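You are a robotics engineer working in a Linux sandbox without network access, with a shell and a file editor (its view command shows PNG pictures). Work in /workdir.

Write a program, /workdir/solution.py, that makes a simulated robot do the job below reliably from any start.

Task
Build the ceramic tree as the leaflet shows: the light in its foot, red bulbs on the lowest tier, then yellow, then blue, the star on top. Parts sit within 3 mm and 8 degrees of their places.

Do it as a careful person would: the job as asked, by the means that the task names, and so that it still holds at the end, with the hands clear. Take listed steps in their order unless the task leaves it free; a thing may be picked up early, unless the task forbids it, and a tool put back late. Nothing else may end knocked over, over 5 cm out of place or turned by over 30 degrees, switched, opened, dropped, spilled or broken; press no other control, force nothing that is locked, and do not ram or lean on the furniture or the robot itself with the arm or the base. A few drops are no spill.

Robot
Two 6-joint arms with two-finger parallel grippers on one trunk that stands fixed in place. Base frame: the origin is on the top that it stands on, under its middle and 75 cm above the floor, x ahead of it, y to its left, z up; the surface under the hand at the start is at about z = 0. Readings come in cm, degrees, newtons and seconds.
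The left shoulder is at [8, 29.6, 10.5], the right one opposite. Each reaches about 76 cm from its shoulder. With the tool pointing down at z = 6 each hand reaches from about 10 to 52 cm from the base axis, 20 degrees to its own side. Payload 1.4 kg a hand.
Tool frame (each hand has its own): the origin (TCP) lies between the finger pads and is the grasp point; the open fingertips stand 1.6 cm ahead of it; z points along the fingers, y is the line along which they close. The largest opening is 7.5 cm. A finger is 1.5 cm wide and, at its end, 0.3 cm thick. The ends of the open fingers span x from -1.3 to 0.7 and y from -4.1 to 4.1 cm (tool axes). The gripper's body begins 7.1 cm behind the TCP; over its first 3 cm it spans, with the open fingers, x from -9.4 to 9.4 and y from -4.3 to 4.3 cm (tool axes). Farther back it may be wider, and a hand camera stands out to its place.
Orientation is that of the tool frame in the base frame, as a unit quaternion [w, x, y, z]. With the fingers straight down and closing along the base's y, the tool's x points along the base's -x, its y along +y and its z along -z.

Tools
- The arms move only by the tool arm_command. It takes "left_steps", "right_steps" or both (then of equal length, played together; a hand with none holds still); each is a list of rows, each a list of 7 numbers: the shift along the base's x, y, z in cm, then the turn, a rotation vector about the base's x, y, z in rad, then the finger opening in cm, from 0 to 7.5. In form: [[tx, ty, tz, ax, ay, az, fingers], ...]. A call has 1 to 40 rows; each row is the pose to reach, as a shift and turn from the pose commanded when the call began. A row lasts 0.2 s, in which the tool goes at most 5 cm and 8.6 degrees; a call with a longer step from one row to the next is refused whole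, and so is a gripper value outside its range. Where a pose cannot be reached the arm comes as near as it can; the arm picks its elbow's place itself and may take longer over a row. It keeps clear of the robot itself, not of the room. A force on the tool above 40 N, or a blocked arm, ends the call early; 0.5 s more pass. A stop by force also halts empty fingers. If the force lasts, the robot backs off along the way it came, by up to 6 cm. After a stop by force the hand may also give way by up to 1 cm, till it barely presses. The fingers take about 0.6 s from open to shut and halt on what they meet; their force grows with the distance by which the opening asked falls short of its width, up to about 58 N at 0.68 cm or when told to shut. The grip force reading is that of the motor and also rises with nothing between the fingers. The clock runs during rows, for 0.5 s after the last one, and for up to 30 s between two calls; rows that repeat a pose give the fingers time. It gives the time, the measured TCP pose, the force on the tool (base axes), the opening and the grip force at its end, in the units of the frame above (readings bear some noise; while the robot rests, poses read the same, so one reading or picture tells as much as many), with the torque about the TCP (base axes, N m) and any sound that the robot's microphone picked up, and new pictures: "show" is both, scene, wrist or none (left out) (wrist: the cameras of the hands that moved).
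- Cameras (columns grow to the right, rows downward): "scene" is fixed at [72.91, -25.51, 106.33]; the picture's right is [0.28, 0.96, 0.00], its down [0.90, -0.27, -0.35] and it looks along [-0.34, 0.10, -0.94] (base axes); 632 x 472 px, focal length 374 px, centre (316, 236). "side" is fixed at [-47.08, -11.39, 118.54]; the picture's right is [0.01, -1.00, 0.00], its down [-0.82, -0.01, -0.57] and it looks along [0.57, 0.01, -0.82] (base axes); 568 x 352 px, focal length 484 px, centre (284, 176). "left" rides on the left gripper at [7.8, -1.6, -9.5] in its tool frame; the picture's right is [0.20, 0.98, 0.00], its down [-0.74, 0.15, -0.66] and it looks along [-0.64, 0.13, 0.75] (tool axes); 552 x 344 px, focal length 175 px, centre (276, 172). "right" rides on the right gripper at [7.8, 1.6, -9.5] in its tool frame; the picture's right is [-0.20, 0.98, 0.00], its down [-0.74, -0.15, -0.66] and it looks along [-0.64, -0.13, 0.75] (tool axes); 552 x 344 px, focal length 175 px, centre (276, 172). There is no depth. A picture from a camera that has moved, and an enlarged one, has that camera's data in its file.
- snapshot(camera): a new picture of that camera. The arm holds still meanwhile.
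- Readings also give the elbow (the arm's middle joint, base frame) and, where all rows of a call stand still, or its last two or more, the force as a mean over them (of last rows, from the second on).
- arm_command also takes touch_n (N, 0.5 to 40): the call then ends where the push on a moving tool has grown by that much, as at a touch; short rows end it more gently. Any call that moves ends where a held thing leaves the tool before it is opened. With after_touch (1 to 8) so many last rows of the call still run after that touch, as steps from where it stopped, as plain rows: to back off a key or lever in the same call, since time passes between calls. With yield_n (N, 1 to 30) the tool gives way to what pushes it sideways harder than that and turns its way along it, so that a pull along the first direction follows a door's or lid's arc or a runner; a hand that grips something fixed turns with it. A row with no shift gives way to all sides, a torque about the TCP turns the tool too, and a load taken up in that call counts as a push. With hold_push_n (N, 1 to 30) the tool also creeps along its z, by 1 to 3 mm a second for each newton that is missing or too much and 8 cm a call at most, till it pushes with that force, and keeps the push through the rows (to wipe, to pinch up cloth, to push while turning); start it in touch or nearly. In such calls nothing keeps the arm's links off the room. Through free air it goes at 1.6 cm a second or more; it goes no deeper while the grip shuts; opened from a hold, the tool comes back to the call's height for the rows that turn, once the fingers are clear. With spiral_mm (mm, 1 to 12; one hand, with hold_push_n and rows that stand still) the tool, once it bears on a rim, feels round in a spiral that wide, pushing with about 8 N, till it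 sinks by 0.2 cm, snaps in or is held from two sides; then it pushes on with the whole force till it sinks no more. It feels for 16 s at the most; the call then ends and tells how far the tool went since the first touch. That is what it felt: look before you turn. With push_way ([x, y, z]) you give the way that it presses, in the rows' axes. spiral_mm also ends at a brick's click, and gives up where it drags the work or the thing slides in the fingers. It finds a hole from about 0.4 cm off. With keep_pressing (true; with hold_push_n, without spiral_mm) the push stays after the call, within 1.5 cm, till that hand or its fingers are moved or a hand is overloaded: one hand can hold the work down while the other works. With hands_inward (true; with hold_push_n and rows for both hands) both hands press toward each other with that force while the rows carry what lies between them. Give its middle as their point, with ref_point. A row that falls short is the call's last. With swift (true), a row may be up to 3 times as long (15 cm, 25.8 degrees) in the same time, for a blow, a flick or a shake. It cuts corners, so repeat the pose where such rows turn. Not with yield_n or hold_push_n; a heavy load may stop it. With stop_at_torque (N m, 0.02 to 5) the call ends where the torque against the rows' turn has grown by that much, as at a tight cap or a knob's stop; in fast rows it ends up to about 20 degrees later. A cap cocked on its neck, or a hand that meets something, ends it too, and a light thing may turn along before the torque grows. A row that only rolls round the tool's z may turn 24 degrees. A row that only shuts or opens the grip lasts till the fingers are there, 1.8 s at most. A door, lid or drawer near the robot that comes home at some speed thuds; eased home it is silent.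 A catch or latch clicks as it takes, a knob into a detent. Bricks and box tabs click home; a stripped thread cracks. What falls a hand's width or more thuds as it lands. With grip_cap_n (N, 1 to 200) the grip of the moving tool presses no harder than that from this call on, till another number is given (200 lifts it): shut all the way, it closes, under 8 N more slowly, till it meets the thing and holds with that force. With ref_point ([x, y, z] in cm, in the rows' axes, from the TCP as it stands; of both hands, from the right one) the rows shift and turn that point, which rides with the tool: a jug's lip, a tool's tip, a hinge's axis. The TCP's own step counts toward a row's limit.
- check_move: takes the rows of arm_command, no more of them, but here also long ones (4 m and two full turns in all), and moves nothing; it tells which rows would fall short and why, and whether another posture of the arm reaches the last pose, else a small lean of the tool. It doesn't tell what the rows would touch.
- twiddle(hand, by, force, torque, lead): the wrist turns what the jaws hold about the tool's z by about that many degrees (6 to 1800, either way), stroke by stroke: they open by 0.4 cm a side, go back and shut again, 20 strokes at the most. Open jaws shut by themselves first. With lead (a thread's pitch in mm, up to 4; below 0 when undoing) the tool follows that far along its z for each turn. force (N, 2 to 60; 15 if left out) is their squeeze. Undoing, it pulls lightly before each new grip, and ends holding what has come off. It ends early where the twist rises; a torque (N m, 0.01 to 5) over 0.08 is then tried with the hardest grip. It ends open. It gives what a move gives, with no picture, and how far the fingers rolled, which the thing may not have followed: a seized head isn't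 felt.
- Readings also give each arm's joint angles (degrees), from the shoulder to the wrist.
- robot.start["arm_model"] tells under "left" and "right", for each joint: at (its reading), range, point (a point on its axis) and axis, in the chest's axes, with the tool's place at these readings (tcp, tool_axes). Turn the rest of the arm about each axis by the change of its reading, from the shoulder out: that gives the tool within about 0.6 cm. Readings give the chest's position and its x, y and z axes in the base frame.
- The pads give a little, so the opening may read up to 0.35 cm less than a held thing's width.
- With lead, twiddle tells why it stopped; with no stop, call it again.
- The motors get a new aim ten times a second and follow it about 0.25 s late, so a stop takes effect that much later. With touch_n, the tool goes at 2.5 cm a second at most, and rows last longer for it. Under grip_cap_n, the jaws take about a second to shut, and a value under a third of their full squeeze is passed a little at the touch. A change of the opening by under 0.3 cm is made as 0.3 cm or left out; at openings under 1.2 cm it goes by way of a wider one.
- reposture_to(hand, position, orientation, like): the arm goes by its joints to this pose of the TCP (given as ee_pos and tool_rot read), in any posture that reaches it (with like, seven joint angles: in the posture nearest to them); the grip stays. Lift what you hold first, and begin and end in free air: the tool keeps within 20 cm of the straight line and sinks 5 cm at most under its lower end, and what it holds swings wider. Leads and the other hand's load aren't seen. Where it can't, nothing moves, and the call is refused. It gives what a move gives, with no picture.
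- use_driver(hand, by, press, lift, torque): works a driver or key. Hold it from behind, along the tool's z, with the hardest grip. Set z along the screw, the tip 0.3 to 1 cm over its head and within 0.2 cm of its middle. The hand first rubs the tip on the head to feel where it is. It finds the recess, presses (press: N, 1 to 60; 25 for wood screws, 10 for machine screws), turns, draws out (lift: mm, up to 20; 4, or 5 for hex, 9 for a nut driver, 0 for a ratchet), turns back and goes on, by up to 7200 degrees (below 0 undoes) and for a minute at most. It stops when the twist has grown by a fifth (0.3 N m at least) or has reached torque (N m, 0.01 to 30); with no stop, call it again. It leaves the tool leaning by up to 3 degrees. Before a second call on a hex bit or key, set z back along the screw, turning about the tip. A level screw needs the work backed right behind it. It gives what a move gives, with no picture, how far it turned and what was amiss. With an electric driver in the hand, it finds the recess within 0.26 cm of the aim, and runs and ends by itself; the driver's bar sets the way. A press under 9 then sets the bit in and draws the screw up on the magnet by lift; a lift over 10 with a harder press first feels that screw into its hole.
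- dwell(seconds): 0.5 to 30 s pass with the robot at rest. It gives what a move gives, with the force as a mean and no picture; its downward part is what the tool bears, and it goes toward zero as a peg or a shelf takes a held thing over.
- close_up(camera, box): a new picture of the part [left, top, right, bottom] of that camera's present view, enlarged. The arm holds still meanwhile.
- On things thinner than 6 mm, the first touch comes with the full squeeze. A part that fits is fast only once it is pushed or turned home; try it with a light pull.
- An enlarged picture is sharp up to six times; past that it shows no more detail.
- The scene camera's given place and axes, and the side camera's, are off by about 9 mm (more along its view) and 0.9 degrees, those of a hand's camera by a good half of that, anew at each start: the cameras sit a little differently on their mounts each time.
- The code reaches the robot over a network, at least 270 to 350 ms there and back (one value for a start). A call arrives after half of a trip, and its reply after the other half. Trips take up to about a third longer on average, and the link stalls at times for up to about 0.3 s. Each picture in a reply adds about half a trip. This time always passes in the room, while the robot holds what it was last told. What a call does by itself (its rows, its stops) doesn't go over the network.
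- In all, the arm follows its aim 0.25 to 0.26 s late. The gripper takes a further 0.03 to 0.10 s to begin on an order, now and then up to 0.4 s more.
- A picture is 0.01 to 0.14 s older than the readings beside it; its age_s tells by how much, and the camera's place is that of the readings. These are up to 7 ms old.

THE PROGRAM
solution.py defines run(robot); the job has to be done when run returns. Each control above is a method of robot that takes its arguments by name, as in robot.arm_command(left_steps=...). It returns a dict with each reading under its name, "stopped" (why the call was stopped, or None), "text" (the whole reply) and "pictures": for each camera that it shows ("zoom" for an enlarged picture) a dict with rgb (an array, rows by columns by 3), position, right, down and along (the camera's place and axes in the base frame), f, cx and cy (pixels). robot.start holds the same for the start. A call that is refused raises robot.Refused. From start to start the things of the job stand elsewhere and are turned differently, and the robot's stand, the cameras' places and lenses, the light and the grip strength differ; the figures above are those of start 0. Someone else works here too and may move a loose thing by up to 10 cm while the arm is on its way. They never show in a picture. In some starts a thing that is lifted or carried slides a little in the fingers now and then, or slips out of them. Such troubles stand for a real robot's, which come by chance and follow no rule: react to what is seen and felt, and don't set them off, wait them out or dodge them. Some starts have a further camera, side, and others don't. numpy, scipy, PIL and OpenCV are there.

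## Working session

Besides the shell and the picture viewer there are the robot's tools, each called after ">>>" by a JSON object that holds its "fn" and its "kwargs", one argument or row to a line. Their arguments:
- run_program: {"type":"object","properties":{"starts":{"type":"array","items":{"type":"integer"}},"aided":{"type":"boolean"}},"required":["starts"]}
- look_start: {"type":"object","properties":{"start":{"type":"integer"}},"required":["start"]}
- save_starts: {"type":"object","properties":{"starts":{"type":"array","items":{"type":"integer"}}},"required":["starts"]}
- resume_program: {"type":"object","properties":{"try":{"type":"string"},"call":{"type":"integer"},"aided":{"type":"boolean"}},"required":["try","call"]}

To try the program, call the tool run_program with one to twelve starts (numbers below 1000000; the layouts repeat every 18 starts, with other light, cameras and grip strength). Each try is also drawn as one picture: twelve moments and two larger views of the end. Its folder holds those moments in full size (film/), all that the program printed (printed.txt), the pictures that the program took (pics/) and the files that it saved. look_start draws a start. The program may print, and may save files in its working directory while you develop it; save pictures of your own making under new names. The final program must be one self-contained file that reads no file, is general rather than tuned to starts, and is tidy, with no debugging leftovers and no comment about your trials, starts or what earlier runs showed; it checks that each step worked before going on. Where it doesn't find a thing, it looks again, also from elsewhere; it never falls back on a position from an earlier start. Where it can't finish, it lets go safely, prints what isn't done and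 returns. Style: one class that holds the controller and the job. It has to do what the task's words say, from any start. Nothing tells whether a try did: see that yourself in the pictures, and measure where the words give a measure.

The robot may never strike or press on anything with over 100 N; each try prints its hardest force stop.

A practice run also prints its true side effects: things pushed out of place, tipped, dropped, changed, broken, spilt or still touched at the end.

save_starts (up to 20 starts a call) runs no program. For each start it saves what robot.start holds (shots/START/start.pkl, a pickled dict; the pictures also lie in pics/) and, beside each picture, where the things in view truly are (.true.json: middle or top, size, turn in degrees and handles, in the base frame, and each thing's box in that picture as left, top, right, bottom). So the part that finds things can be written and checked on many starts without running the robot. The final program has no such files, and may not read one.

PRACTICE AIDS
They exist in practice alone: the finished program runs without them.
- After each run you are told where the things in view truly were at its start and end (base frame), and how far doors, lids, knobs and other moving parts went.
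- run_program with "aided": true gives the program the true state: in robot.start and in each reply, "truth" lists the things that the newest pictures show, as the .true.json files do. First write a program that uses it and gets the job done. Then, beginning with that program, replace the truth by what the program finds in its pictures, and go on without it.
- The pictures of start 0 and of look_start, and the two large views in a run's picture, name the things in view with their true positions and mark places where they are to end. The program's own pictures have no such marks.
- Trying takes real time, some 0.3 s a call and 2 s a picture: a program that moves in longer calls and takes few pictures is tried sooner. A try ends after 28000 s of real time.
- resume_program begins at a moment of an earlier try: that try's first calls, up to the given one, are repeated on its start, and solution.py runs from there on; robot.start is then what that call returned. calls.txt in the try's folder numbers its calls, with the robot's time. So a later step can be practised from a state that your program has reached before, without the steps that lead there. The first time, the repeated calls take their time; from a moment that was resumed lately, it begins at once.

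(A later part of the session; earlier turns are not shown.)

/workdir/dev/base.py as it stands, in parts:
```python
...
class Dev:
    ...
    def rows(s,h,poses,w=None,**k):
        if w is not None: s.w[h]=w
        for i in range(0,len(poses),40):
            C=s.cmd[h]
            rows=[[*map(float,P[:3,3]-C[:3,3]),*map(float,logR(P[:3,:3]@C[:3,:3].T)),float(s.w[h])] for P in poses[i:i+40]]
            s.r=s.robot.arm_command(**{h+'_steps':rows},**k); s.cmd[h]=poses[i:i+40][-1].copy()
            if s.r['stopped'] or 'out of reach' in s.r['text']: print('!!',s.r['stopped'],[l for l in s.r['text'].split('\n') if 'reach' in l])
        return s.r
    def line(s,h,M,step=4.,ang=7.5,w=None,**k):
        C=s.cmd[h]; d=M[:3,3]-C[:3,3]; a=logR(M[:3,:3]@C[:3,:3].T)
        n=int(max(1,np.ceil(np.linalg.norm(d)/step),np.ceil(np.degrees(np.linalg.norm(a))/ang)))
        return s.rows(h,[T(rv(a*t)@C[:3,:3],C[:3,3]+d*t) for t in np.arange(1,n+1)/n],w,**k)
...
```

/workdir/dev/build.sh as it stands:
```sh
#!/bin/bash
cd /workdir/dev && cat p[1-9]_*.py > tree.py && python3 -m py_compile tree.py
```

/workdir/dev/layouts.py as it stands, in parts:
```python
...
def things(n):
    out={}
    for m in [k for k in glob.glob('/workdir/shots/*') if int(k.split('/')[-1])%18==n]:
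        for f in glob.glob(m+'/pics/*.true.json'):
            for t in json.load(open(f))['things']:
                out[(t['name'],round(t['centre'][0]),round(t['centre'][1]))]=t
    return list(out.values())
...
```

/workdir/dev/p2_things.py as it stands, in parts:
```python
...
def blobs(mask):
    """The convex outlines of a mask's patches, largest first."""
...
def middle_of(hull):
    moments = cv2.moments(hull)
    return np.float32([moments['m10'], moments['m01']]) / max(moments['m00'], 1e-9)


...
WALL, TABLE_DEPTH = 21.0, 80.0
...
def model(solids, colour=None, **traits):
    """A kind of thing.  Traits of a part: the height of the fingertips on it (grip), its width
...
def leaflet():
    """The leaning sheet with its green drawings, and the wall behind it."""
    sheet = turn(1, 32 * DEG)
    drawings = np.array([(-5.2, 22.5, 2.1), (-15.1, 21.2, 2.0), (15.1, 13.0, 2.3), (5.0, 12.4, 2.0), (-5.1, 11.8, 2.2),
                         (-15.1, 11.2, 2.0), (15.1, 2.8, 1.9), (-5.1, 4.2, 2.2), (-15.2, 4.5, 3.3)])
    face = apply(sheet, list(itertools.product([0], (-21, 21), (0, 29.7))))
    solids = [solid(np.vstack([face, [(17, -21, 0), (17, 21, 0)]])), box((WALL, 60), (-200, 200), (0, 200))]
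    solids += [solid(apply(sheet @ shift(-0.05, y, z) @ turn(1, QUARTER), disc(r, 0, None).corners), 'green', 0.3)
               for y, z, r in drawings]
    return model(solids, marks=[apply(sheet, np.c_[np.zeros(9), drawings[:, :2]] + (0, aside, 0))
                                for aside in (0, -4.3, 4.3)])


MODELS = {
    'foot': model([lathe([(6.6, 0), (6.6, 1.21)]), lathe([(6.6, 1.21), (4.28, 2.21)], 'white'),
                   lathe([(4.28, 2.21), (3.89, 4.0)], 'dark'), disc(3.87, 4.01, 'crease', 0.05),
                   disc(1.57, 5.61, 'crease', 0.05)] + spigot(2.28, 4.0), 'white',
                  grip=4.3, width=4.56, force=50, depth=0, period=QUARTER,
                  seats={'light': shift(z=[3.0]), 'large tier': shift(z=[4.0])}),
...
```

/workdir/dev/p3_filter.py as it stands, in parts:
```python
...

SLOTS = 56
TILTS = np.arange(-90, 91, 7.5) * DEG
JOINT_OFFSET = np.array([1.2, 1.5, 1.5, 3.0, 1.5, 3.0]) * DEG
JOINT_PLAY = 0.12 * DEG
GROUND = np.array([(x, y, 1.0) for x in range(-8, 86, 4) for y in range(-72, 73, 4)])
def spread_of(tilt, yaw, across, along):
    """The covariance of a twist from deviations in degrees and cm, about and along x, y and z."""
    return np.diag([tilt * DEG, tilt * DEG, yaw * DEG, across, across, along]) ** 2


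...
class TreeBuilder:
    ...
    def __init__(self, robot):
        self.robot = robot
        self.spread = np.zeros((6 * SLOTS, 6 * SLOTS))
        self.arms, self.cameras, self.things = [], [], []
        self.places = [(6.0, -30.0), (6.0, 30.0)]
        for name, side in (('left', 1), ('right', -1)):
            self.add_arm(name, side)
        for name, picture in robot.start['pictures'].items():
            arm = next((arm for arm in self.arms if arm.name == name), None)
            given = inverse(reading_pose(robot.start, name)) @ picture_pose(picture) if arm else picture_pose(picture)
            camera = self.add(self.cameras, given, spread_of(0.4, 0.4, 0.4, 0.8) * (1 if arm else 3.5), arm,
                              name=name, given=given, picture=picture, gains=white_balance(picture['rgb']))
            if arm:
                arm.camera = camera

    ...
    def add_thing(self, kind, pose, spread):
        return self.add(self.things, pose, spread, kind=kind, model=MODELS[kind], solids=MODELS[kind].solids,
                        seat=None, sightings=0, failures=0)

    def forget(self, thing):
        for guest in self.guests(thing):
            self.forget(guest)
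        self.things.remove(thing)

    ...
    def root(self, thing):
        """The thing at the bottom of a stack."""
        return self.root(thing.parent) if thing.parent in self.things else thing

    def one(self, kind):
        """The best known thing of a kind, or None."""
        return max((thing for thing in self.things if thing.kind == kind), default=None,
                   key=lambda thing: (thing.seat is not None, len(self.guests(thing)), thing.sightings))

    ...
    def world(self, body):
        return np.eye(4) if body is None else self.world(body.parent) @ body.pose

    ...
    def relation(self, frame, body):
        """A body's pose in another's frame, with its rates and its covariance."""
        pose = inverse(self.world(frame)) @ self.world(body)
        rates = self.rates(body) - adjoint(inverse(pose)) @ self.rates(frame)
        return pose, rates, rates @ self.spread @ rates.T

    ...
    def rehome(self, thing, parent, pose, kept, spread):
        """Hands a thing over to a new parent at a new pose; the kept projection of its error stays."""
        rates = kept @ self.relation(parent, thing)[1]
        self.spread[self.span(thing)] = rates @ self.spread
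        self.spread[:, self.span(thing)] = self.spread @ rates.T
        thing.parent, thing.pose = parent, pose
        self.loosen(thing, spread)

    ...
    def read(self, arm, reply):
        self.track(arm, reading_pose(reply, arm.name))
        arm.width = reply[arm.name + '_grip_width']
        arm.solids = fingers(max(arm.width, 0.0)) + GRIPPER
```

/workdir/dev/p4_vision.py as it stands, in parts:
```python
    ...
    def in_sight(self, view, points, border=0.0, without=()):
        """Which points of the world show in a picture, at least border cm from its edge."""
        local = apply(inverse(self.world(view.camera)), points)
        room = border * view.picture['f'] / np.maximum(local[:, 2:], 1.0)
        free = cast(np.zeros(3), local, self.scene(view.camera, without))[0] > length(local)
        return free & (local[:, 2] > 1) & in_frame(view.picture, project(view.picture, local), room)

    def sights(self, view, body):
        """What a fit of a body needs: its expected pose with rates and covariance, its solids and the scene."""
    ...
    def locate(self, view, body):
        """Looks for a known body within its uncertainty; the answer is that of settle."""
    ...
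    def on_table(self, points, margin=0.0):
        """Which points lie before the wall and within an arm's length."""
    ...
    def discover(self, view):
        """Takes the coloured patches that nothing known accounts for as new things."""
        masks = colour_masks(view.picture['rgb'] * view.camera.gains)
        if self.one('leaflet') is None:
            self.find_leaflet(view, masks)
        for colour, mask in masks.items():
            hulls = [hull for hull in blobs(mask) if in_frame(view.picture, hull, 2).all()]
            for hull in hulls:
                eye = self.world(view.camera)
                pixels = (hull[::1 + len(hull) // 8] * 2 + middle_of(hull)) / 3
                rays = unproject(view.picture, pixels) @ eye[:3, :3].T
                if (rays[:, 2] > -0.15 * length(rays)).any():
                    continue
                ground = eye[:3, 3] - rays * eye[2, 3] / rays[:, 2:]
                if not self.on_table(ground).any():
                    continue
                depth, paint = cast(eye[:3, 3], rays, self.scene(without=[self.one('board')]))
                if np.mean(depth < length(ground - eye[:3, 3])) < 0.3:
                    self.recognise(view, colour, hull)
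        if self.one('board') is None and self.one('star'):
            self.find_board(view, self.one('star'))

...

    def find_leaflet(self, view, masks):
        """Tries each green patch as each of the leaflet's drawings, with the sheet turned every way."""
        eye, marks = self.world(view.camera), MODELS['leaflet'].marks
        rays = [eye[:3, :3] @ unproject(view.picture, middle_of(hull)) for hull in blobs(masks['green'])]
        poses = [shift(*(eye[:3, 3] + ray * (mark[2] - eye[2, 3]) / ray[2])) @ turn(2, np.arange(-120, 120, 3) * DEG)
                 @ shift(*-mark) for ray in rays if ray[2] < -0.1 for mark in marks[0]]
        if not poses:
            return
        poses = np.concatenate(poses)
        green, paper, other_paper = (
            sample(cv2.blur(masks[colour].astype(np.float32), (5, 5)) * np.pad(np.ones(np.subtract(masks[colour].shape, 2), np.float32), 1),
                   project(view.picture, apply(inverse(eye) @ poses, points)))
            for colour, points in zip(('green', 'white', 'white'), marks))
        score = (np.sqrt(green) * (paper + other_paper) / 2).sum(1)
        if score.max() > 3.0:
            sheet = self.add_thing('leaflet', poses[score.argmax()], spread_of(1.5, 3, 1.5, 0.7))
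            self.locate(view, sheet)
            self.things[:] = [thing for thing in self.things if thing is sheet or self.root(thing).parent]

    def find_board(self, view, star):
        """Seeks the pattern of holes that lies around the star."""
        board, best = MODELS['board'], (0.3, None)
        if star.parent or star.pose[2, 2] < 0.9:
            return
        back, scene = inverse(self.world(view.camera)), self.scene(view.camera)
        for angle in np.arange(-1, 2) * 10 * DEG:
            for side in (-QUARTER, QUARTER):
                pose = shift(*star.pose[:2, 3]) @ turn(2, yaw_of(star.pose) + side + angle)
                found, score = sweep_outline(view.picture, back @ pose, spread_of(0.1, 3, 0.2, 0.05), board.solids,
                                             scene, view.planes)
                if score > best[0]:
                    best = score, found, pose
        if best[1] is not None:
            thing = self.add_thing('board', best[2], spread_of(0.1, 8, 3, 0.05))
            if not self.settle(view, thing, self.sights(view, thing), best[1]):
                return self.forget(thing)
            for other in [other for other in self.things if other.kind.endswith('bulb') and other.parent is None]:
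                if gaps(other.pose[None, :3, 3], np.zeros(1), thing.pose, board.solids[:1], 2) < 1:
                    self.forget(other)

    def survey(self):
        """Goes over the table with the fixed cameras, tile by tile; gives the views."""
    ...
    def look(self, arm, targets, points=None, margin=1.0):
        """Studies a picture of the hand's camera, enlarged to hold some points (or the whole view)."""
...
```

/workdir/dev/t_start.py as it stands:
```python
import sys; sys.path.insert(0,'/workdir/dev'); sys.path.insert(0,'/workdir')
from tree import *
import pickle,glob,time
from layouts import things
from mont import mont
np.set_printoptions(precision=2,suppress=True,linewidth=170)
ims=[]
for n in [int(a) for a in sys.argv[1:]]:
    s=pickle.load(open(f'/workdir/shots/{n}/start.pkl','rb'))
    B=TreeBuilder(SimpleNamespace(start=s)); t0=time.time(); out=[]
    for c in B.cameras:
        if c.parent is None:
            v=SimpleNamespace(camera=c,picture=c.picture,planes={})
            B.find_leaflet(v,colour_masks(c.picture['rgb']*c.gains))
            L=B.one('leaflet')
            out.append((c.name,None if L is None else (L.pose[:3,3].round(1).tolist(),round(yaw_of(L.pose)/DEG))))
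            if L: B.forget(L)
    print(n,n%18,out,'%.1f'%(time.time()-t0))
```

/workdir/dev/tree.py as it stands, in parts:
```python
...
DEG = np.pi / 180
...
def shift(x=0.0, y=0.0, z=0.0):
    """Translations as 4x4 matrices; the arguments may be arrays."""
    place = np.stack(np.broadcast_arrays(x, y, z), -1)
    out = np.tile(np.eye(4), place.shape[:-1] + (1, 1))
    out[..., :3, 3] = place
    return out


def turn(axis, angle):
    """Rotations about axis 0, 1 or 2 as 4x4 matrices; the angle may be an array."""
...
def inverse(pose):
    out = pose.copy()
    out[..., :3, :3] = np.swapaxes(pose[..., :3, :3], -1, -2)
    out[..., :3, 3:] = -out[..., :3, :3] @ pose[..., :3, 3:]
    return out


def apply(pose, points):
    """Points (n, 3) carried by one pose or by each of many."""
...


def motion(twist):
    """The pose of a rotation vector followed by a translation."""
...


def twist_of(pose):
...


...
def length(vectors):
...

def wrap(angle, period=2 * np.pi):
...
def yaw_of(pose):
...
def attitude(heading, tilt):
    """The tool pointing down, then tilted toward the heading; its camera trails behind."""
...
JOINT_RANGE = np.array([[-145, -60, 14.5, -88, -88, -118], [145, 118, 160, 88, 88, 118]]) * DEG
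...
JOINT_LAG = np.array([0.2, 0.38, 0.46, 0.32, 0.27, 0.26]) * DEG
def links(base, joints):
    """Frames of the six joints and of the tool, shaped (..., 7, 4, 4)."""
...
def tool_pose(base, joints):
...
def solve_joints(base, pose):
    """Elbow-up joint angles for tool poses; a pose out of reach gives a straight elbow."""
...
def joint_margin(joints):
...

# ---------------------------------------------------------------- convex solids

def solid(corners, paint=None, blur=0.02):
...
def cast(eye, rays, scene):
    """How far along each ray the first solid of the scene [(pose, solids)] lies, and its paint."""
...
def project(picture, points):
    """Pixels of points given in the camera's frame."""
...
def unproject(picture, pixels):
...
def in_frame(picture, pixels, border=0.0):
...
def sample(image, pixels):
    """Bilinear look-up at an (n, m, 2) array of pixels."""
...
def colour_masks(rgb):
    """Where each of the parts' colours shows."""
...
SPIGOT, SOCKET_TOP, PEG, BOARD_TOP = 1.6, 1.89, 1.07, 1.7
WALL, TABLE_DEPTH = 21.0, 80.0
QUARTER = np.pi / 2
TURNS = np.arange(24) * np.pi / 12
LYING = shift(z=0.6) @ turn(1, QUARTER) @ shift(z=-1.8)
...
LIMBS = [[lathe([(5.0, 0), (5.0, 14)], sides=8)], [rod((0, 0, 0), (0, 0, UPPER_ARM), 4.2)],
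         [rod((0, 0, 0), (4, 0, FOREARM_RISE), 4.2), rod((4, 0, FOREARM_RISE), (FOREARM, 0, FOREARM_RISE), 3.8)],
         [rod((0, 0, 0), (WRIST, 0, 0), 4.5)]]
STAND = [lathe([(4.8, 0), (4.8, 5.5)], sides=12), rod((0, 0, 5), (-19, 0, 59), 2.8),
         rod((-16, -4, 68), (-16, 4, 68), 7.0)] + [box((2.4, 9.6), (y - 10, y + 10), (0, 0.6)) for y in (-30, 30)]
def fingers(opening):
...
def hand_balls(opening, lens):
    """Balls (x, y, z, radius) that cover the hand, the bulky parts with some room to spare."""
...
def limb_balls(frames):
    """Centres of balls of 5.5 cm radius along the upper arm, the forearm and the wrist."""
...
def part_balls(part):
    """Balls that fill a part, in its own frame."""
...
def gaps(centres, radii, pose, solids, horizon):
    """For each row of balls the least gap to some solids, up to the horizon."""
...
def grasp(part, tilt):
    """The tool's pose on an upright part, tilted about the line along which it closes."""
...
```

```bash
cd /workdir && python3 - <<'E'
s=open('dev/p2_things.py').read()
old=s[s.index("    return model(solids, marks="):s.index("MODELS = {")]
new='''    paper = list(itertools.product([0], (-19.7, -10.3, 0, 10.3, 19.7), (2.5, 12, 21))) + [(0, 5, 6.5), (0, 5, 24.5)]
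    return model(solids, green=apply(sheet, np.c_[np.zeros(9), drawings[:, :2]]), white=apply(sheet, paper),
                 neither=np.vstack([apply(sheet, [(0, 15, 22)]), [(-2, y, 0) for y in range(-18, 19, 9)]]))


'''
s=s.replace(old,new); open('dev/p2_things.py','w').write(s)
s=open('dev/p4_vision.py').read()
old=s[s.index("        eye, marks = self.world(view.camera), MODELS['leaflet'].marks"):s.index("            sheet = self.add_thing('leaflet'")]
new='''        eye, sheet = self.world(view.camera), MODELS['leaflet']
        rays = [eye[:3, :3] @ unproject(view.picture, middle_of(hull)) for hull in blobs(masks['green'])]
        poses = [shift(*(eye[:3, 3] + ray * (mark[2] - eye[2, 3]) / ray[2])) @ turn(2, np.arange(-120, 120, 3) * DEG)
                 @ shift(*-mark) for ray in rays if ray[2] < -0.1 for mark in sheet.green]
        poses = np.concatenate(poses + [shift(WALL)[None]])
        poses = poses[inverse(poses)[:, 0, 3] < -10]

        def share(mask, marks):
            pixels = project(view.picture, apply(inverse(eye) @ poses, marks))
            return (np.sqrt(sample(cv2.blur(np.float32(mask), (3, 3)), pixels)) * in_frame(view.picture, pixels)).mean(1)

        pale = cv2.erode(np.uint8(masks['white'] | masks['green']), np.ones((3, 3)))
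        score = (share(masks['green'], sheet.green) * share(masks['white'], sheet.white)
                 * (1 - share(pale, sheet.neither)) ** 0.5)
        self.dbg=(poses,score)
        if score.max() > 0.2:
'''
s=s.replace(old,new).replace("            sheet = self.add_thing('leaflet', poses[score.argmax()], spread_of(1.5, 3, 1.5, 0.7))\n            self.locate(view, sheet)\n            self.things[:] = [thing for thing in self.things if thing is sheet or self.root(thing).parent]\n","            self.things[:] = [thing for thing in self.things if self.root(thing).parent]\n            self.locate(view, self.add_thing('leaflet', poses[score.argmax()], spread_of(1.5, 3, 1.5, 0.7)))\n")
open('dev/p4_vision.py','w').write(s)
s=open('dev/t_start.py').read()
s=s.replace("out.append((c.name,None","P,S=B.dbg; b=P[S.argmax()]; far=(length(P[:,:3,3]-b[:3,3])>6)|(abs(wrap(yaw_of(P)-yaw_of(b)))>.25)\n            out.append(('%.2f/%.2f'%(S.max(),S[far].max() if far.any() else 0),None")
open('dev/t_start.py','w').write(s)
E
dev/build.sh; export OMP_NUM_THREADS=1 OPENBLAS_NUM_THREADS=1; timeout 500 python3 dev/t_start.py $(seq 0 24) 41 59 1000 1001 1002 50003 50004 50005 777777 | tr -d "[]()',"
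```

```text
0 0 0.74/0.38 52.1 -8.6 -0.1 44 0.93/0.43 55.5 -6.4 0.1 45 0.1
1 1 0.49/0.43 52.7 -7.1 -0.0 47 0.73/0.45 52.2 -7.5 0.0 46 0.1
2 2 0.88/0.42 55.8 -9.6 0.0 44 0.37/0.18 53.4 -6.3 -0.0 39 0.1
3 3 0.77/0.40 57.5 -7.0 0.1 45 0.88/0.44 53.0 -7.0 0.0 46 0.1
4 4 0.90/0.46 48.1 -8.4 -0.0 45 0.77/0.38 50.5 -7.2 0.0 45 0.1
5 5 0.72/0.43 50.1 23.9 0.1 92 0.21/0.16 52.9 24.0 -0.1 87 0.1
6 6 0.66/0.36 57.2 25.2 -0.0 89 0.53/0.24 55.0 22.2 -0.0 90 0.1
7 7 0.92/0.45 58.0 -10.0 0.0 46 0.34/0.34 62.2 -10.4 -0.1 45 0.1
8 8 0.93/0.51 53.3 -10.1 0.0 44 0.42/0.24 55.4 -5.6 -0.0 41 0.1
9 9 0.88/0.43 51.8 -7.6 -0.0 45 0.77/0.39 54.7 -7.4 -0.0 45 0.1
10 10 0.82/0.44 56.7 -2.7 0.2 2 0.58/0.33 52.7 -3.5 -0.0 0 0.1
11 11 0.92/0.48 50.5 -1.7 0.1 45 0.51/0.25 49.8 -3.1 -0.0 42 0.1
12 12 0.77/0.44 55.9 -2.3 0.1 1 0.51/0.32 54.3 -4.3 -0.1 0 0.1
13 13 0.65/0.41 55.4 -13.0 0.1 0 0.39/0.29 55.1 -5.0 -0.0 12 0.1
14 14 0.96/0.43 52.4 -7.1 -0.1 46 0.57/0.33 53.3 -7.3 0.0 47 0.1
15 15 0.51/0.27 59.2 -6.1 0.1 45 0.68/0.36 52.6 -8.0 -0.0 45 0.1
16 16 0.90/0.45 55.1 -10.3 0.0 45 0.86/0.40 54.8 -9.4 -0.0 47 0.1
17 17 0.96/0.50 54.1 -11.7 0.1 44 0.69/0.38 54.9 -9.5 -0.0 45 0.1
18 0 0.89/0.48 52.6 -6.9 0.0 46 0.45/0.23 55.4 -10.0 0.0 46 0.1
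19 1 0.91/0.46 52.8 -7.4 -0.0 46 0.38/0.20 52.2 -6.2 0.0 46 0.1
20 2 0.93/0.50 54.5 -8.1 0.0 45 0.45/0.23 48.5 -9.2 0.0 45 0.1
21 3 0.93/0.50 52.9 -5.5 0.0 47 0.77/0.35 54.5 -5.5 0.0 46 0.1
22 4 0.80/0.47 55.1 -9.3 0.0 44 0.80/0.44 53.4 -9.4 0.0 45 0.1
23 5 0.73/0.40 51.3 22.9 -0.0 92 0.72/0.39 51.4 22.9 -0.1 90 0.1
24 6 0.40/0.26 54.9 24.9 -0.0 90 0.65/0.45 55.6 21.6 -0.1 92 0.1
41 5 0.71/0.42 55.3 22.7 0.0 90 0.28/0.13 51.7 22.0 0.1 90 0.1
59 5 0.66/0.54 50.7 23.8 0.1 88 0.15/0.14 None 0.1
1000 10 0.35/0.27 52.6 -3.5 -0.0 0 0.82/0.41 52.7 -2.6 0.0 0 0.1
1001 11 0.73/0.39 48.6 -2.5 -0.0 45 0.69/0.46 51.2 -3.6 -0.0 47 0.1
1002 12 0.24/0.24 55.3 18.3 -0.0 -60 0.94/0.48 51.4 -3.5 0.1 1 0.1
50003 17 0.90/0.44 54.6 -8.9 -0.0 46 0.88/0.41 54.5 -10.5 0.0 45 0.1
50004 0 0.89/0.47 53.3 -6.7 0.1 45 0.90/0.42 55.2 -9.5 0.0 46 0.1
50005 1 0.88/0.44 53.1 -8.2 -0.1 47 0.43/0.24 54.6 -6.2 -0.0 46 0.1
777777 15 0.70/0.45 55.1 -9.6 0.1 44 0.77/0.41 54.7 -8.7 0.0 45 0.1
```

```bash
cd /workdir && python3 - <<'E'
s=open('dev/p4_vision.py').read()
old=s[s.index("        self.dbg=(poses,score)"):s.index("    def find_board")]
new='''        best = poses[score.argmax()]
        rivals = (length(poses[:, :3, 3] - best[:3, 3]) > 6) | (abs(wrap(yaw_of(poses) - yaw_of(best))) > 15 * DEG)
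        if score.max() > max(0.33, 1.4 * score[rivals].max(initial=0)):
            self.locate(view, self.add_thing('leaflet', best, spread_of(1.5, 3, 1.5, 0.7)))

'''
s=s.replace(old,new)
s=s.replace("        poses = np.concatenate(poses + [shift(WALL)[None]])","        poses = np.concatenate(poses + [shift(2 * TABLE_DEPTH)[None]])")
s=s.replace("""        masks = colour_masks(view.picture['rgb'] * view.camera.gains)
        if self.one('leaflet') is None:
            self.find_leaflet(view, masks)
        for colour, mask in masks.items():
""","""        for colour, mask in colour_masks(view.picture['rgb'] * view.camera.gains).items():
""")
s=s.replace("def find_leaflet(self, view, masks):","def find_leaflet(self, view):")
s=s.replace("        eye, sheet = self.world(view.camera), MODELS['leaflet']\n","        eye, sheet = self.world(view.camera), MODELS['leaflet']\n        masks = colour_masks(view.picture['rgb'] * view.camera.gains)\n")
open('dev/p4_vision.py','w').write(s)
s=open('dev/p1_geom.py').read()
s=s.replace('''# ---------------------------------------------------------------- convex solids
''','''def spaced(base, path, step, angle):
    """Joint angles along a path such that the tool goes at most step cm and that angle between two."""
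    run = np.r_[0, np.cumsum(abs(np.diff(path, axis=0)).max(1) + 1e-9)]
    marks = np.linspace(0, run[-1], 20 + int(run[-1] / (2 * DEG)))
    poses = tool_pose(base, np.stack([np.interp(marks, run, column) for column in np.transpose(path)], 1))
    moves = inverse(poses[:-1]) @ poses[1:]
    effort = np.maximum(length(moves[:, :3, 3]) / step, Rotation.from_matrix(moves[:, :3, :3]).magnitude() / angle)
    effort = np.r_[0, np.cumsum(effort + 1e-9)]
    marks = np.interp(np.linspace(0, effort[-1], int(effort[-1]) + 2), effort, marks)
    return np.stack([np.interp(marks, run, column) for column in np.transpose(path)], 1)


# ---------------------------------------------------------------- convex solids
''')
open('dev/p1_geom.py','w').write(s)
E
cat > dev/p5_motion.py <<'E'

    # ------------------------------------------------------------ moving

    def send(self, arm, rows, **options):
        """Plays rows of commanded joint angles."""
        for chunk in np.array_split(rows, 1 + (len(rows) - 1) // 24):
            start, poses = tool_pose(arm.base, arm.command), tool_pose(arm.base, chunk)
            turns = Rotation.from_matrix(poses[:, :3, :3] @ start[:3, :3].T).as_rotvec()
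            steps = np.c_[poses[:, :3, 3] - start[:3, 3], turns, np.full(len(chunk), arm.opening)]
            reply = self.robot.arm_command(**{arm.name + '_steps': steps.tolist()}, **options)
            self.read(arm, reply)
            arm.command = (arm.reading if reply['stopped'] else chunk[-1]).copy()
            if reply['stopped']:
                raise RuntimeError(f"the {arm.name} arm was stopped: {reply['stopped']}")

    def follow(self, arm, path, step, free=True):
        """Drives an arm through true joint angles, leading each joint by what its friction holds back."""
        aims = spaced(arm.base, np.vstack([arm.joints, path]), step, 6.5 * DEG) + arm.reading - arm.joints
        busy = np.ptp(aims, axis=0) > 0.05 * DEG
        ways = np.sign(np.diff(aims, axis=0))
        rows = np.where(busy, aims + JOINT_LAG * np.vstack([ways[0], ways]), arm.command)
        self.send(arm, rows)
        if free:
            miss = (arm.reading - aims[-1]) * busy
            arm.command += miss * (0.9 - 0.6 / (1 + (miss / (0.2 * DEG)) ** 2))

    def slide(self, arm, goal, step=1.2, free=True):
        """Moves the tool in a straight line."""
        twist = twist_of(inverse(arm.pose) @ goal)
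        path = solve_joints(arm.base, np.array([arm.pose @ motion(twist * share) for share in np.arange(1, 7) / 6]))
        if joint_margin(path[-1] - arm.errors[:6]) < -0.5 * DEG:
            raise RuntimeError(f'a pose is out of the {arm.name} arm\'s reach')
        self.follow(arm, path, step, free)

    def lift(self, arm, height):
        """Raises the tool straight up, as far as the joints allow."""
        goals = shift(z=np.linspace(0, height, 9)[1:]) @ arm.pose
        possible = np.cumprod(joint_margin(solve_joints(arm.base, goals) - arm.errors[:6]) > 0).sum()
        if possible:
            self.slide(arm, goals[possible - 1])

    def grip(self, arm, opening, **options):
        arm.opening = opening
        self.send(arm, arm.command[None], **options)

    def clearances(self, arm, joints, opening, load=None):
        """For each row of joint angles the gap to the table, to the robot and to each thing, up to 4 cm."""
        frames = links(arm.base, joints)
        balls = hand_balls(opening, arm.camera.pose[:3, 3])
        if load:
            filling = part_balls(load.model)
            balls = np.vstack([balls, np.c_[apply(load.pose, filling[:, :3]), filling[:, 3]]])
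        hand, limbs = apply(frames[:, 6], balls[:, :3]), limb_balls(frames)
        centres, radii = np.concatenate([hand, limbs], 1), np.r_[balls[:, 3], np.full(limbs.shape[1], 5.5)]
        other = self.arms[arm is self.arms[0]]
        parked = links(other.base, other.rest)
        obstacles = [(self.world(thing), thing.solids) for thing in self.things if thing is not arm.held]
        obstacles += [(np.eye(4), STAND), *zip(parked, LIMBS), (parked[6], other.solids)]
        return np.array([(centres[..., 2] - radii).min(1)]
                        + [gaps(hand, balls[:, 3] + 1, frames[:, k], LIMBS[k], 4) for k in (0, 1)]
                        + [gaps(centres, radii, pose, solids, 4) for pose, solids in obstacles])

    def strain(self, arm, poses, opening, focus=None, rise=0.0, room=0.0):
        """What tool poses cost: much near joint limits and things or with the focus hidden, endless if impossible."""
        joints = solve_joints(arm.base, np.stack([poses, shift(z=rise) @ poses]))
        slack = np.minimum(joints - arm.errors[:6] - JOINT_RANGE[0], JOINT_RANGE[1] - joints + arm.errors[:6]).min(0)
        lenses = apply(poses, [arm.camera.pose[:3, 3]])[..., 0, :]
        possible = (slack.min(-1) > 1.5 * DEG) & (lenses[..., 2] > 1)
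        cost = np.full(possible.shape, np.inf)
        if possible.any():
            gap = np.minimum(self.clearances(arm, joints[0][possible], opening) - room, 3)
            cost[possible] = ((8 * DEG / slack[possible]).sum(1) + 1.5 * (1 - poses[possible][:, 2, 2] ** 2)
                              + np.where(gap > 0.03, 0.6 / (abs(gap) + 0.1) - 0.6 / 3.1, np.inf).sum(0))
            if focus is not None:
                rays = lenses[possible] - focus
                scene = [(self.world(thing), thing.solids) for thing in self.things if thing is not arm.held]
                cost[possible] += 4 * (cast(focus, rays, scene + [(np.eye(4), STAND)])[0] < length(rays))
        return cost

    def travel(self, arm, goal, opening=None):
        """Takes the tool to a pose by the shortest free route, with the other arm parked."""
        self.park(self.arms[arm is self.arms[0]])
        self.route(arm, solve_joints(arm.base, goal), opening)

    def route(self, arm, goal, opening=None):
        opening = arm.opening if opening is None else opening
        width = arm.width if arm.held else max(opening, arm.width)
        ends = np.array([arm.joints, goal])
        lifts = np.array([(0, 0, 0, 0, 0, 0), (0, -7, 0, 0, 0, 0), (0, -15, -3, 0, 0, 0), (0, -30, -5, 0, 0, 0)]) * DEG
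        folded = np.array([0, -20, 95, 60, 0, 0]) * DEG
        vias = [np.clip([*(end + lifts), folded + end * (1, 0, 0, 0, 0, 1)], *JOINT_RANGE) for end in ends]
        paths = [np.array([ends[0], first, second, ends[1]]) for first in vias[0] for second in vias[1]]
        paths.sort(key=lambda path: length(np.diff(path, axis=0) * (3, 3, 2, 1, 1, 1)).sum())
        doubt = np.sqrt(np.trace(self.relation(None, arm)[2][3:, 3:]))
        at_ends = self.clearances(arm, ends, width, arm.held)
        wanted = np.r_[7.0, 1.0, 1.0, np.full(len(at_ends) - 3, min(3.5, 2.0 + doubt))][:, None]
        for path in paths:
            joints = spaced(arm.base, path, 1.5, 7 * DEG)
            steps = np.arange(len(joints))
            needed = np.minimum(wanted, np.minimum(at_ends[:, :1] + 0.25 * steps, at_ends[:, 1:] + 0.25 * steps[::-1]))
            if (self.clearances(arm, joints, width, arm.held) > needed - 0.4).all():
                arm.opening = opening
                return self.follow(arm, path[1:], 2.6 if arm.held else 3.6)
        raise RuntimeError(f'the {arm.name} arm has no free route')

    def park(self, arm):
        """Raises a hand out of the other's way."""
        if abs(arm.joints - arm.rest).max() > 10 * DEG:
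            self.route(arm, arm.rest)

    def choose_rest(self, arm):
        swings = np.arange(-40, 41, 10) * DEG
        postures = np.outer(swings, np.eye(6)[0]) + np.array([0, -25, 75, 65, 0, 0]) * DEG
        room = np.minimum(self.clearances(arm, postures, 7.5)[3:].min(0), 3.9)
        arm.rest = postures[(room + 0.5 * swings * np.sign(arm.base[1])).argmax()]

    def viewpoints(self, arm, target, distances):
        """Tool poses from which the hand's camera has a point in the free half of its view, with their costs."""
        camera = arm.camera
        ray = camera.pose[:3, :3] @ unproject(camera.picture, (camera.picture['cx'], 0.55 * camera.picture['cy']))
        ahead = camera.pose[:3, 3] + np.outer(distances, ray / length(ray))
        attitudes = attitude(TURNS[:, None], np.arange(0, 51, 12.5) * DEG).reshape(-1, 1, 4, 4)
        poses = (shift(*target) @ attitudes @ shift(*-ahead.T)).reshape(-1, 4, 4)
        cost = self.strain(arm, poses, 7.5, target, room=2.5) + 0.08 * np.tile(distances, len(attitudes))
        return poses, np.where(poses[:, 2, 3] > 10, cost, np.inf)
E
cat > dev/p6_job.py <<'E'

    # ------------------------------------------------------------ exploring

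    def explore(self):
        """Finds the leaflet and the parts, and learns the errors of both arms."""
        for camera in self.cameras:
            if camera.parent is None and self.one('leaflet') is None:
                self.find_leaflet(SimpleNamespace(camera=camera, picture=camera.picture, planes={}))
        for arm, swing in itertools.product(self.arms[::-1], (0, 35, -35)):
            if self.one('leaflet') is None:
                self.route(arm, np.array([swing, -20, 90, 65, 0, 0]) * DEG)
                self.find_leaflet(self.shoot(arm.camera))
        for arm in self.arms:
            self.choose_rest(arm)
            self.park(arm)
        self.survey()
        for arm in self.arms:
            self.calibrate(arm)

    def calibrate(self, arm):
        """Looks at the things near an arm from several sides, and at its own fingers."""
        marks = [thing for thing in self.things if thing.model.colour in ('green', 'white')]
        marks.sort(key=lambda thing: abs(length(thing.pose[:3, 3] - arm.base) - 35) - 2 * thing.model.radius)
        visited = []
        for mark in (marks[:2] * 3)[:3]:
            poses, cost = self.viewpoints(arm, mark.pose[:3, 3] + Z * (mark.model.height + 0.2), (24, 32, 42))
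            for pose in visited:
                cost += 2 * (1 + np.cos(yaw_of(poses) - yaw_of(pose)))
            if np.isfinite(cost.min()):
                visited.append(poses[cost.argmin()])
                self.travel(arm, visited[-1], (7.5, 4.5, 2.0)[len(visited) - 1])
                self.locate(self.shoot(arm.camera, np.array(arm.camera.picture['rgb'].shape[1::-1]) / 2, 3.0), arm)
                self.look(arm, [])

    def loose(self, kind):
        return [thing for thing in self.things if thing.kind == kind and thing.seat is None]

    def search(self, kind):
        """Looks the table over until a loose part of a kind shows, from the fixed cameras and then from the hands."""
        for arm in self.arms:
            self.park(arm)
        self.survey()
        unseen = GROUND[self.on_table(GROUND, 2)]
        places = np.array(self.places)
        for _ in range(30):
            if self.loose(kind) or not len(unseen):
                break
            worth = np.exp(-length(unseen[:, None, :2] - places).min(1) / 6)
            target = unseen[(worth * ((length(unseen[:, None] - unseen) < 14) @ worth)).argmax()]
            options = [(arm, *self.viewpoints(arm, target, (26, 34, 44))) for arm in self.arms]
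            arm, poses, cost = min(options, key=lambda option: option[2].min())
            unseen = unseen[length(unseen - target) > 5]
            if np.isfinite(cost.min()):
                self.travel(arm, poses[cost.argmin()], 7.5)
                view = self.shoot(arm.camera)
                self.study(view)
                unseen = unseen[~self.in_sight(view, unseen, 3) | (length(unseen - self.world(arm.camera)[:3, 3]) > 38)]
        if not self.loose(kind):
            raise RuntimeError(f'no {kind} is to be seen')

    # ------------------------------------------------------------ planning

    @staticmethod
    def turns_for(part, pose, period=None):
        """The turns about a part's own axis at which it can be gripped."""
        period = np.pi if pose[2, 2] < 0.5 else part.period if period is None else period
        return TURNS[::max(1, round(period / TURNS[1]))]

    def grips(self, part, pose, turns, opening, focus):
        """The cost of having the hand on a part at a pose, by arm, tilt and turn."""
        poses = pose @ turn(2, turns) @ grasp(part, TILTS)[:, None]
        return np.array([self.strain(arm, poses, opening, focus, part.depth + 3) for arm in self.arms])

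    def stations(self, part, host, pose, seat=None):
        """A place where a part may be put, once for each way that it may be turned there."""
        place = self.world(host) @ pose
        fixed = seat is not None or pose[2, 2] < 0.5
        turns = self.turns_for(part, pose, QUARTER if part.period else 0) if fixed else TURNS
        focus = place[:3, 3] + Z * ((part.depth if host else 0) + 0.3) if part.radius < 2.5 else None
        costs = self.grips(part, place, turns, part.width + RELEASE, focus)
        ways = 1 if fixed else max(1, round(part.period / TURNS[1]))
        return [SimpleNamespace(host=host, pose=pose, seat=seat, turns=turns[way::ways],
                                costs=costs[..., way::ways].min(-1), onward=np.inf if seat is None else 0.0)
                for way in range(ways)]

    def free_spots(self, radius, moving):
        """Bare places of the table among those where things have stood."""
        spots = GROUND[(GROUND[:, :2].sum(1) % 8 == 0) & self.on_table(GROUND, radius + 2)]
        edges = ConvexHull(self.places).equations
        spots = spots[(spots[:, :2] @ edges[:, :2].T + edges[:, 2]).max(1) < 2]
        obstacles = [(self.world(thing), thing.solids) for thing in self.things if thing is not moving]
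        obstacles += [(np.eye(4), STAND)] + [(arm.frames[0], LIMBS[0]) for arm in self.arms]
        room = np.min([gaps(spots[:, None], np.zeros(1), *obstacle, radius + 6) for obstacle in obstacles], 0) - radius
        return spots[room > 1.5, :2], room[room > 1.5]

    def stops(self, thing):
        """Places where a part may wait to be taken in another way or by the other hand."""
        part, board, stops = thing.model, self.one('board'), []
        if part.depth <= PEG and part.radius < 2.5 and board:
            holes = shift(*board.model.holes.T, BOARD_TOP - part.depth)
            others = np.array([self.world(other)[:3, 3] for other in self.things if other is not thing])
            for hole in holes[::2]:
                if length(others - (board.pose @ hole)[:3, 3] + 0 * Z)[others[:, 2] > 0.3].min(initial=9) > 3:
                    stops += self.stations(part, board, hole)
        spots, room = self.free_spots(max(part.radius, 2.0), thing)
        reach = np.array([abs(length(spots - arm.base[:2]) - 33) for arm in self.arms])
        chosen = {index for weights in ((1, 0), (0, 1), (1, 1)) for index in np.argsort(weights @ reach ** 2 / 20 - room)[:3]}
        for spot in spots[list(chosen)]:
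            if not stops or part.radius > 2.5 or not board:
                stops += self.stations(part, None, shift(*spot))
            if thing.pose[2, 2] < 0.5:
                stops += [stop for angle in TURNS[::2] for stop in self.stations(part, None, shift(*spot) @ turn(2, angle) @ LYING)]
        return stops

    def plan(self, things, goals):
        """The first leg of the cheapest way from one of some parts to one of some stations."""
        starts = []
        for thing in things:
            pose, part = self.world(thing), thing.model
            costs = self.grips(part, pose, self.turns_for(part, pose), part.width + GAPE, pose[:3, 3] + Z * (part.height + 0.2))
            starts.append(costs.min(-1) + thing.failures * (1 + 2 * self.dice.random(costs.shape[:2])))

        def cheapest(stations):
            totals = np.array(starts)[:, None] + [station.costs + station.onward for station in stations]
            return totals.min(), *np.unravel_index(totals.argmin(), totals.shape)

        stations = goals
        total, first = cheapest(stations)[:2]
        if total > 2 * LEG:
            stations = goals + self.stops(things[first] if np.isfinite(total) else min(things, key=lambda thing: thing.pose[2, 2]))
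            for _ in range(3):
                ahead = np.min([station.costs + station.onward for station in stations], 0)
                for stop in stations[len(goals):]:
                    stop.onward = LEG + (stop.costs + ahead).min()
        total, thing, station, arm, tilt = cheapest(stations)
        if not np.isfinite(total):
            raise RuntimeError(f'no {things[0].kind} can be brought to its place')
        return SimpleNamespace(thing=things[thing], station=stations[station], arm=self.arms[arm], tilt=TILTS[tilt], cost=total)

    # ------------------------------------------------------------ picking and placing

    def steer(self, arm, goal, targets, points, tolerance):
        """Slides to the pose that goal() gives and corrects by sight till the tool is level with it."""
        for _ in range(7):
            self.slide(arm, goal())
            if not self.look(arm, targets, points(), 1.2):
                raise RuntimeError(f'the {targets[0].kind} is lost from sight')
            miss = goal()[:3, 3] - arm.pose[:3, 3]
            if length(miss[:2]) < tolerance and abs(miss[2]) < 0.15:
                return
        if length(miss) > 4 * tolerance:
            raise RuntimeError(f'the {arm.name} arm does not come to its aim')

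    def outline_points(self, thing):
        return apply(self.world(thing), np.vstack([piece.corners[::3] for piece in thing.solids]))

    def pick(self, arm, thing, tilt):
        part = thing.model
        opening = min(7.5, part.width + GAPE)
        holds = turn(2, self.turns_for(part, self.world(thing))) @ grasp(part, np.array([tilt]))
        for _ in range(3):
            pose = self.world(thing)
            cost = self.strain(arm, pose @ holds, opening, pose[:3, 3] + Z * (part.height + 0.2), 3)
            cost += 0.3 * Rotation.from_matrix((inverse(arm.pose) @ pose @ holds)[:, :3, :3]).magnitude()
            if not np.isfinite(cost.min()):
                raise RuntimeError(f'the {thing.kind} cannot be gripped that way')
            hold = holds[cost.argmin()]
            above = self.highest(arm, pose @ hold, 6)
            if length(twist_of(inverse(arm.pose) @ above) * (8, 8, 8, 1, 1, 1)) < 2.5:
                break
            self.travel(arm, above, opening)
            if not self.look(arm, [thing]):
                self.forget(thing)
                raise RuntimeError(f'the {thing.kind} is not where it was')
        for height, tolerance in ((part.height - part.grip + 0.4, 0.3), (0.0, 0.1)):
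            self.steer(arm, lambda: shift(z=height) @ self.world(thing) @ hold, [thing], lambda: self.outline_points(thing), tolerance)
        self.grip(arm, 0.0, grip_cap_n=part.force)
        if not -0.5 < arm.width - part.width < 0.3:
            raise RuntimeError(f'the fingers have missed the {thing.kind}')
        pose = self.relation(arm, thing)[0]
        pose[1, 3] -= apply(pose, [Z * part.grip])[0, 1]
        self.rehome(thing, arm, pose, np.eye(6), spread_of(2, 2 if part.period else 0.1, 0.06, 0.05))
        arm.held = thing
        self.lift(arm, 6)

    def highest(self, arm, pose, height):
        """A pose raised by up to that height, as far as the arm can follow."""
        poses = shift(z=np.linspace(0, height, 13)) @ pose
        return poses[max(0, np.cumprod(joint_margin(solve_joints(arm.base, poses) - arm.errors[:6]) > 1.0 * DEG).sum() - 1)]
E
python3 - <<'E'
s=open('/workdir/dev/p3_filter.py').read()
s=s.replace("SLOTS = 56\n","SLOTS = 56\nGAPE, RELEASE = 1.6, 0.6\nLEG = 6.0\n")
s=s.replace("        self.places = [","        self.dice = np.random.default_rng(0)\n        self.places = [")
open('/workdir/dev/p3_filter.py','w').write(s)
s=open('/workdir/dev/p5_motion.py').read()
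old=s[s.index("    def lift(self"):s.index("    def grip(self")]
s=s.replace(old,'''    def lift(self, arm, height):
        self.slide(arm, self.highest(arm, arm.pose, height))

''')
open('/workdir/dev/p5_motion.py','w').write(s)
E
cat > dev/harness.py <<'E'
"""dev wrapper: logging, records of fits, checkpoints"""
import sys,time,pickle,os,traceback,importlib.util
import numpy as np
np.set_printoptions(precision=2,suppress=True,linewidth=200)
import tree
from tree import *
class Proxy:
    def __init__(s,robot,log): s.robot=robot; s.start=robot.start; s.Refused=robot.Refused; s.n=0; s.npic=0; s.log=log; s.last=None; s.truth=None; s.t=0; s.clock=0; s.lastmove=None
    def __getattr__(s,name):
        f=getattr(s.robot,name)
        def call(**k):
            t=time.time(); r=f(**k); s.t+=time.time()-t; s.n+=1; s.last=r
            if 'truth' in r: s.truth=r['truth']
            if 'clock' in r: s.clock=r['clock']
            if name=='arm_command':
                s.lastmove=r
                for l in r['text'].split('\n'):
                    if not l.startswith(('clock','left_','right_','chest')) and l.strip(): s.log('   TEXT',l[:200])
            return r
        return call
class Dev(TreeBuilder):
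    verbose=1
    def __init__(s,robot):
        s.f=open('dbg.txt','w',buffering=1); s.t0=time.time(); s.recs=[]; s.real=robot
        s.robot=Proxy(robot,s.log); super().__init__(s.robot)
    def log(s,*a): print('%4d %5.0f'%(s.robot.n,time.time()-s.t0),*a,file=s.f)
    def shoot(s,camera,*a,**k):
        v=super().shoot(camera,*a,**k); v.n=s.robot.n; v.fits=[]
        s.recs.append(dict(n=v.n,cam=camera.name,pic={k:v for k,v in v.picture.items() if k!='rgb'},fits=v.fits,eye=s.world(camera),
            state=[(t.kind,s.world(t)) for t in s.things],arms=[(a.reading.copy(),a.errors.copy(),a.width) for a in s.arms],truth=s.robot.last.get('truth')))
        return v
    def settle(s,view,body,sights,pose):
        keep={}; fo=tree.fit_outline
        def spy(*a): keep['fit']=fo(*a); return keep['fit']
        tree.fit_outline=spy
        try: r=super().settle(view,body,sights,pose)
        finally: tree.fit_outline=fo
        fit=keep['fit']; kind=getattr(body,'kind','hand')
        if fit is not None and hasattr(view,'fits'):
            ch=twist_of(inverse(sights.expected)@fit.pose); chi=ch@np.linalg.solve(sights.spread,ch)
            view.fits.append((kind,body.slot,fit.pose,r,fit.share,chi,fit.count,fit.information,sights.expected,getattr(body.parent,'name',getattr(body.parent,'kind',None))))
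        return r
    def study(s,view,targets=()):
        before=list(s.things); t=time.time(); r=super().study(view,targets)
        short=lambda k:k.replace(' bulb','').replace(' tier','')
        s.log('  pic',view.camera.name,'f%d'%view.picture['f'],' '.join('%s%s:%.2f/%.0f'%('' if f[3] else '!',short(f[0]),f[4],f[5]) for f in view.fits),'%.1fs'%(time.time()-t),
              *['+%s%s'%(short(x.kind),x.pose[:3,3].round(1)) for x in s.things if not any(x is y for y in before)],*['-%s%s'%(short(x.kind),x.pose[:3,3].round(1)) for x in before if not any(x is y for y in s.things)])
        return r
    def slide(s,arm,goal,step=1.2,free=True):
        d=goal[:3,3]-arm.pose[:3,3]; super().slide(arm,goal,step,free)
        s.log('  slide',d,'miss',arm.pose[:3,3]-goal[:3,3],'F',np.array(s.robot.lastmove[arm.name+'_contact_force']).round(0),'w',arm.width)
    def route(s,arm,goal,opening=None):
        t=time.time(); super().route(arm,goal,opening); s.log('  route',arm.name,arm.pose[:3,3].round(1),(arm.joints/DEG).round(0),'miss',arm.pose[:3,3]-tool_pose(arm.base,goal)[:3,3])
    def grip(s,arm,opening,**k):
        super().grip(arm,opening,**k); s.log('  grip',opening,'->',arm.width,s.robot.lastmove[arm.name+'_grip_force'])
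    def plan(s,things,goals):
        t=time.time(); p=super().plan(things,goals); st=p.station
        s.log('PLAN',p.thing.kind,p.thing.pose[:3,3].round(1),p.arm.name,'tilt %.0f cost %.1f'%(p.tilt/DEG,p.cost),'->',getattr(st.host,'kind','table'),st.seat,(s.world(st.host)@st.pose)[:3,3].round(1),'%.1fs'%(time.time()-t))
        return p
    def dump(s):
        for t in s.things:
            W=s.world(t); s.log('   ',t.kind,W[:3,3],'yaw %.0f tilt %.1f'%(yaw_of(W)/DEG,np.arccos(min(1,W[2,2]))/DEG),'seen',t.sightings,'sd',np.sqrt(np.diag(s.relation(None,t)[2]))[2:5]*(57,1,1))
        for a in s.arms: s.log('   ',a.name,a.errors[:6]/DEG,'sd',np.sqrt(np.diag(s.spread))[a.slot:a.slot+6]/DEG,'cam',twist_of(inverse(a.camera.given)@a.camera.pose)*(57,57,57,1,1,1))
    def checkpoint(s):
        pickle.dump({k:getattr(s,k) for k in s.__dict__ if k not in('f','t0','recs','real','robot')},open('ck_%d.pkl'%s.robot.n,'wb')); s.log('CHECKPOINT',s.robot.n)
    def restore(s,path):
        s.__dict__.update(pickle.load(open(path,'rb'))); s.robot.n=int(path.split('_')[-1][:-4])
        for t in s.things: t.model=MODELS[t.kind]; t.solids=t.model.solids
    def close(s):
        s.log('END robot time %.0f clock %.0f'%(s.robot.t,s.robot.clock)); pickle.dump(s.recs,open('recs.pkl','wb'))
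def session(robot,body,ck=None):
    D=Dev(robot)
    try:
        if ck: D.restore(ck)
        body(D)
    except Exception: D.log(traceback.format_exc()); print('EXC',traceback.format_exc()[-400:])
    finally: D.close()
E
cat > solution.py <<'E'
import sys; sys.path.insert(0,'/workdir/dev')
from harness import *
def body(D):
    D.explore(); D.dump(); D.checkpoint()
def run(robot): session(robot,body)
E
dev/build.sh
```

```text
(no output)
```

>>> {"fn": "run_program", "kwargs": {
  "starts": [11]
}}

```text
start 11: the program ran to its end; ended at 61 s after 38 calls; force stops 0; side effects: none; picture: runs/009_start11/film.png
truly, at the start (base frame, cm): tree foot middle [39.4, -21.0, 2.8], turned -44.0 degrees; battery light middle [50.9, -18.3, 1.3], turned 126.0 degrees; large tree tier middle [57.3, -49.7, 3.0], turned -55.0 degrees; red peg bulb middle [22.3, -20.3, 1.9], turned -162.0 degrees; red peg bulb middle [44.3, -11.3, 1.9], turned 123.0 degrees; red peg bulb middle [30.6, -27.5, 1.9], turned 172.0 degrees; medium tree tier middle [58.0, -27.4, 2.8], turned -44.0 degrees; yellow peg bulb middle [32.0, 7.7, 1.9], turned 66.0 degrees; yellow peg bulb middle [23.6, 15.8, 1.9], turned -140.0 degrees; yellow peg bulb middle [26.4, 1.8, 1.9], turned 21.0 degrees; small tree tier middle [12.9, 6.8, 2.6], turned -70.0 degrees; blue peg bulb middle [1.5, -8.4, 1.9], turned -85.0 degrees; blue peg bulb middle [28.2, 18.4, 1.9], turned -45.0 degrees; blue peg bulb middle [21.9, -29.1, 1.9], turned 56.0 degrees; blue peg bulb middle [32.7, 13.3, 1.9], turned 0.0 degrees; tree tip middle [35.8, 2.9, 2.6], turned 43.0 degrees
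truly, at the end (base frame, cm): tree foot middle [39.4, -21.0, 2.8], turned -44.0 degrees; battery light middle [50.9, -18.3, 1.3], turned 126.0 degrees; large tree tier middle [57.3, -49.7, 3.0], turned -55.0 degrees; red peg bulb middle [22.3, -20.3, 1.9], turned -162.0 degrees; red peg bulb middle [44.3, -11.3, 1.9], turned 123.0 degrees; red peg bulb middle [30.6, -27.5, 1.9], turned 172.0 degrees; red peg bulb middle [26.7, -38.6, 1.9], turned 120.0 degrees; medium tree tier middle [58.0, -27.4, 2.8], turned -44.0 degrees; yellow peg bulb middle [32.0, 7.7, 1.9], turned 66.0 degrees; yellow peg bulb middle [23.6, 15.8, 1.9], turned -140.0 degrees; yellow peg bulb middle [47.8, -41.6, 1.9], turned 105.0 degrees; yellow peg bulb middle [26.4, 1.8, 1.9], turned 21.0 degrees; small tree tier middle [12.9, 6.8, 2.6], turned -70.0 degrees; blue peg bulb middle [1.5, -8.4, 1.9], turned -85.0 degrees; blue peg bulb middle [28.2, 18.4, 1.9], turned -45.0 degrees; blue peg bulb middle [21.9, -29.1, 1.9], turned 56.0 degrees
```

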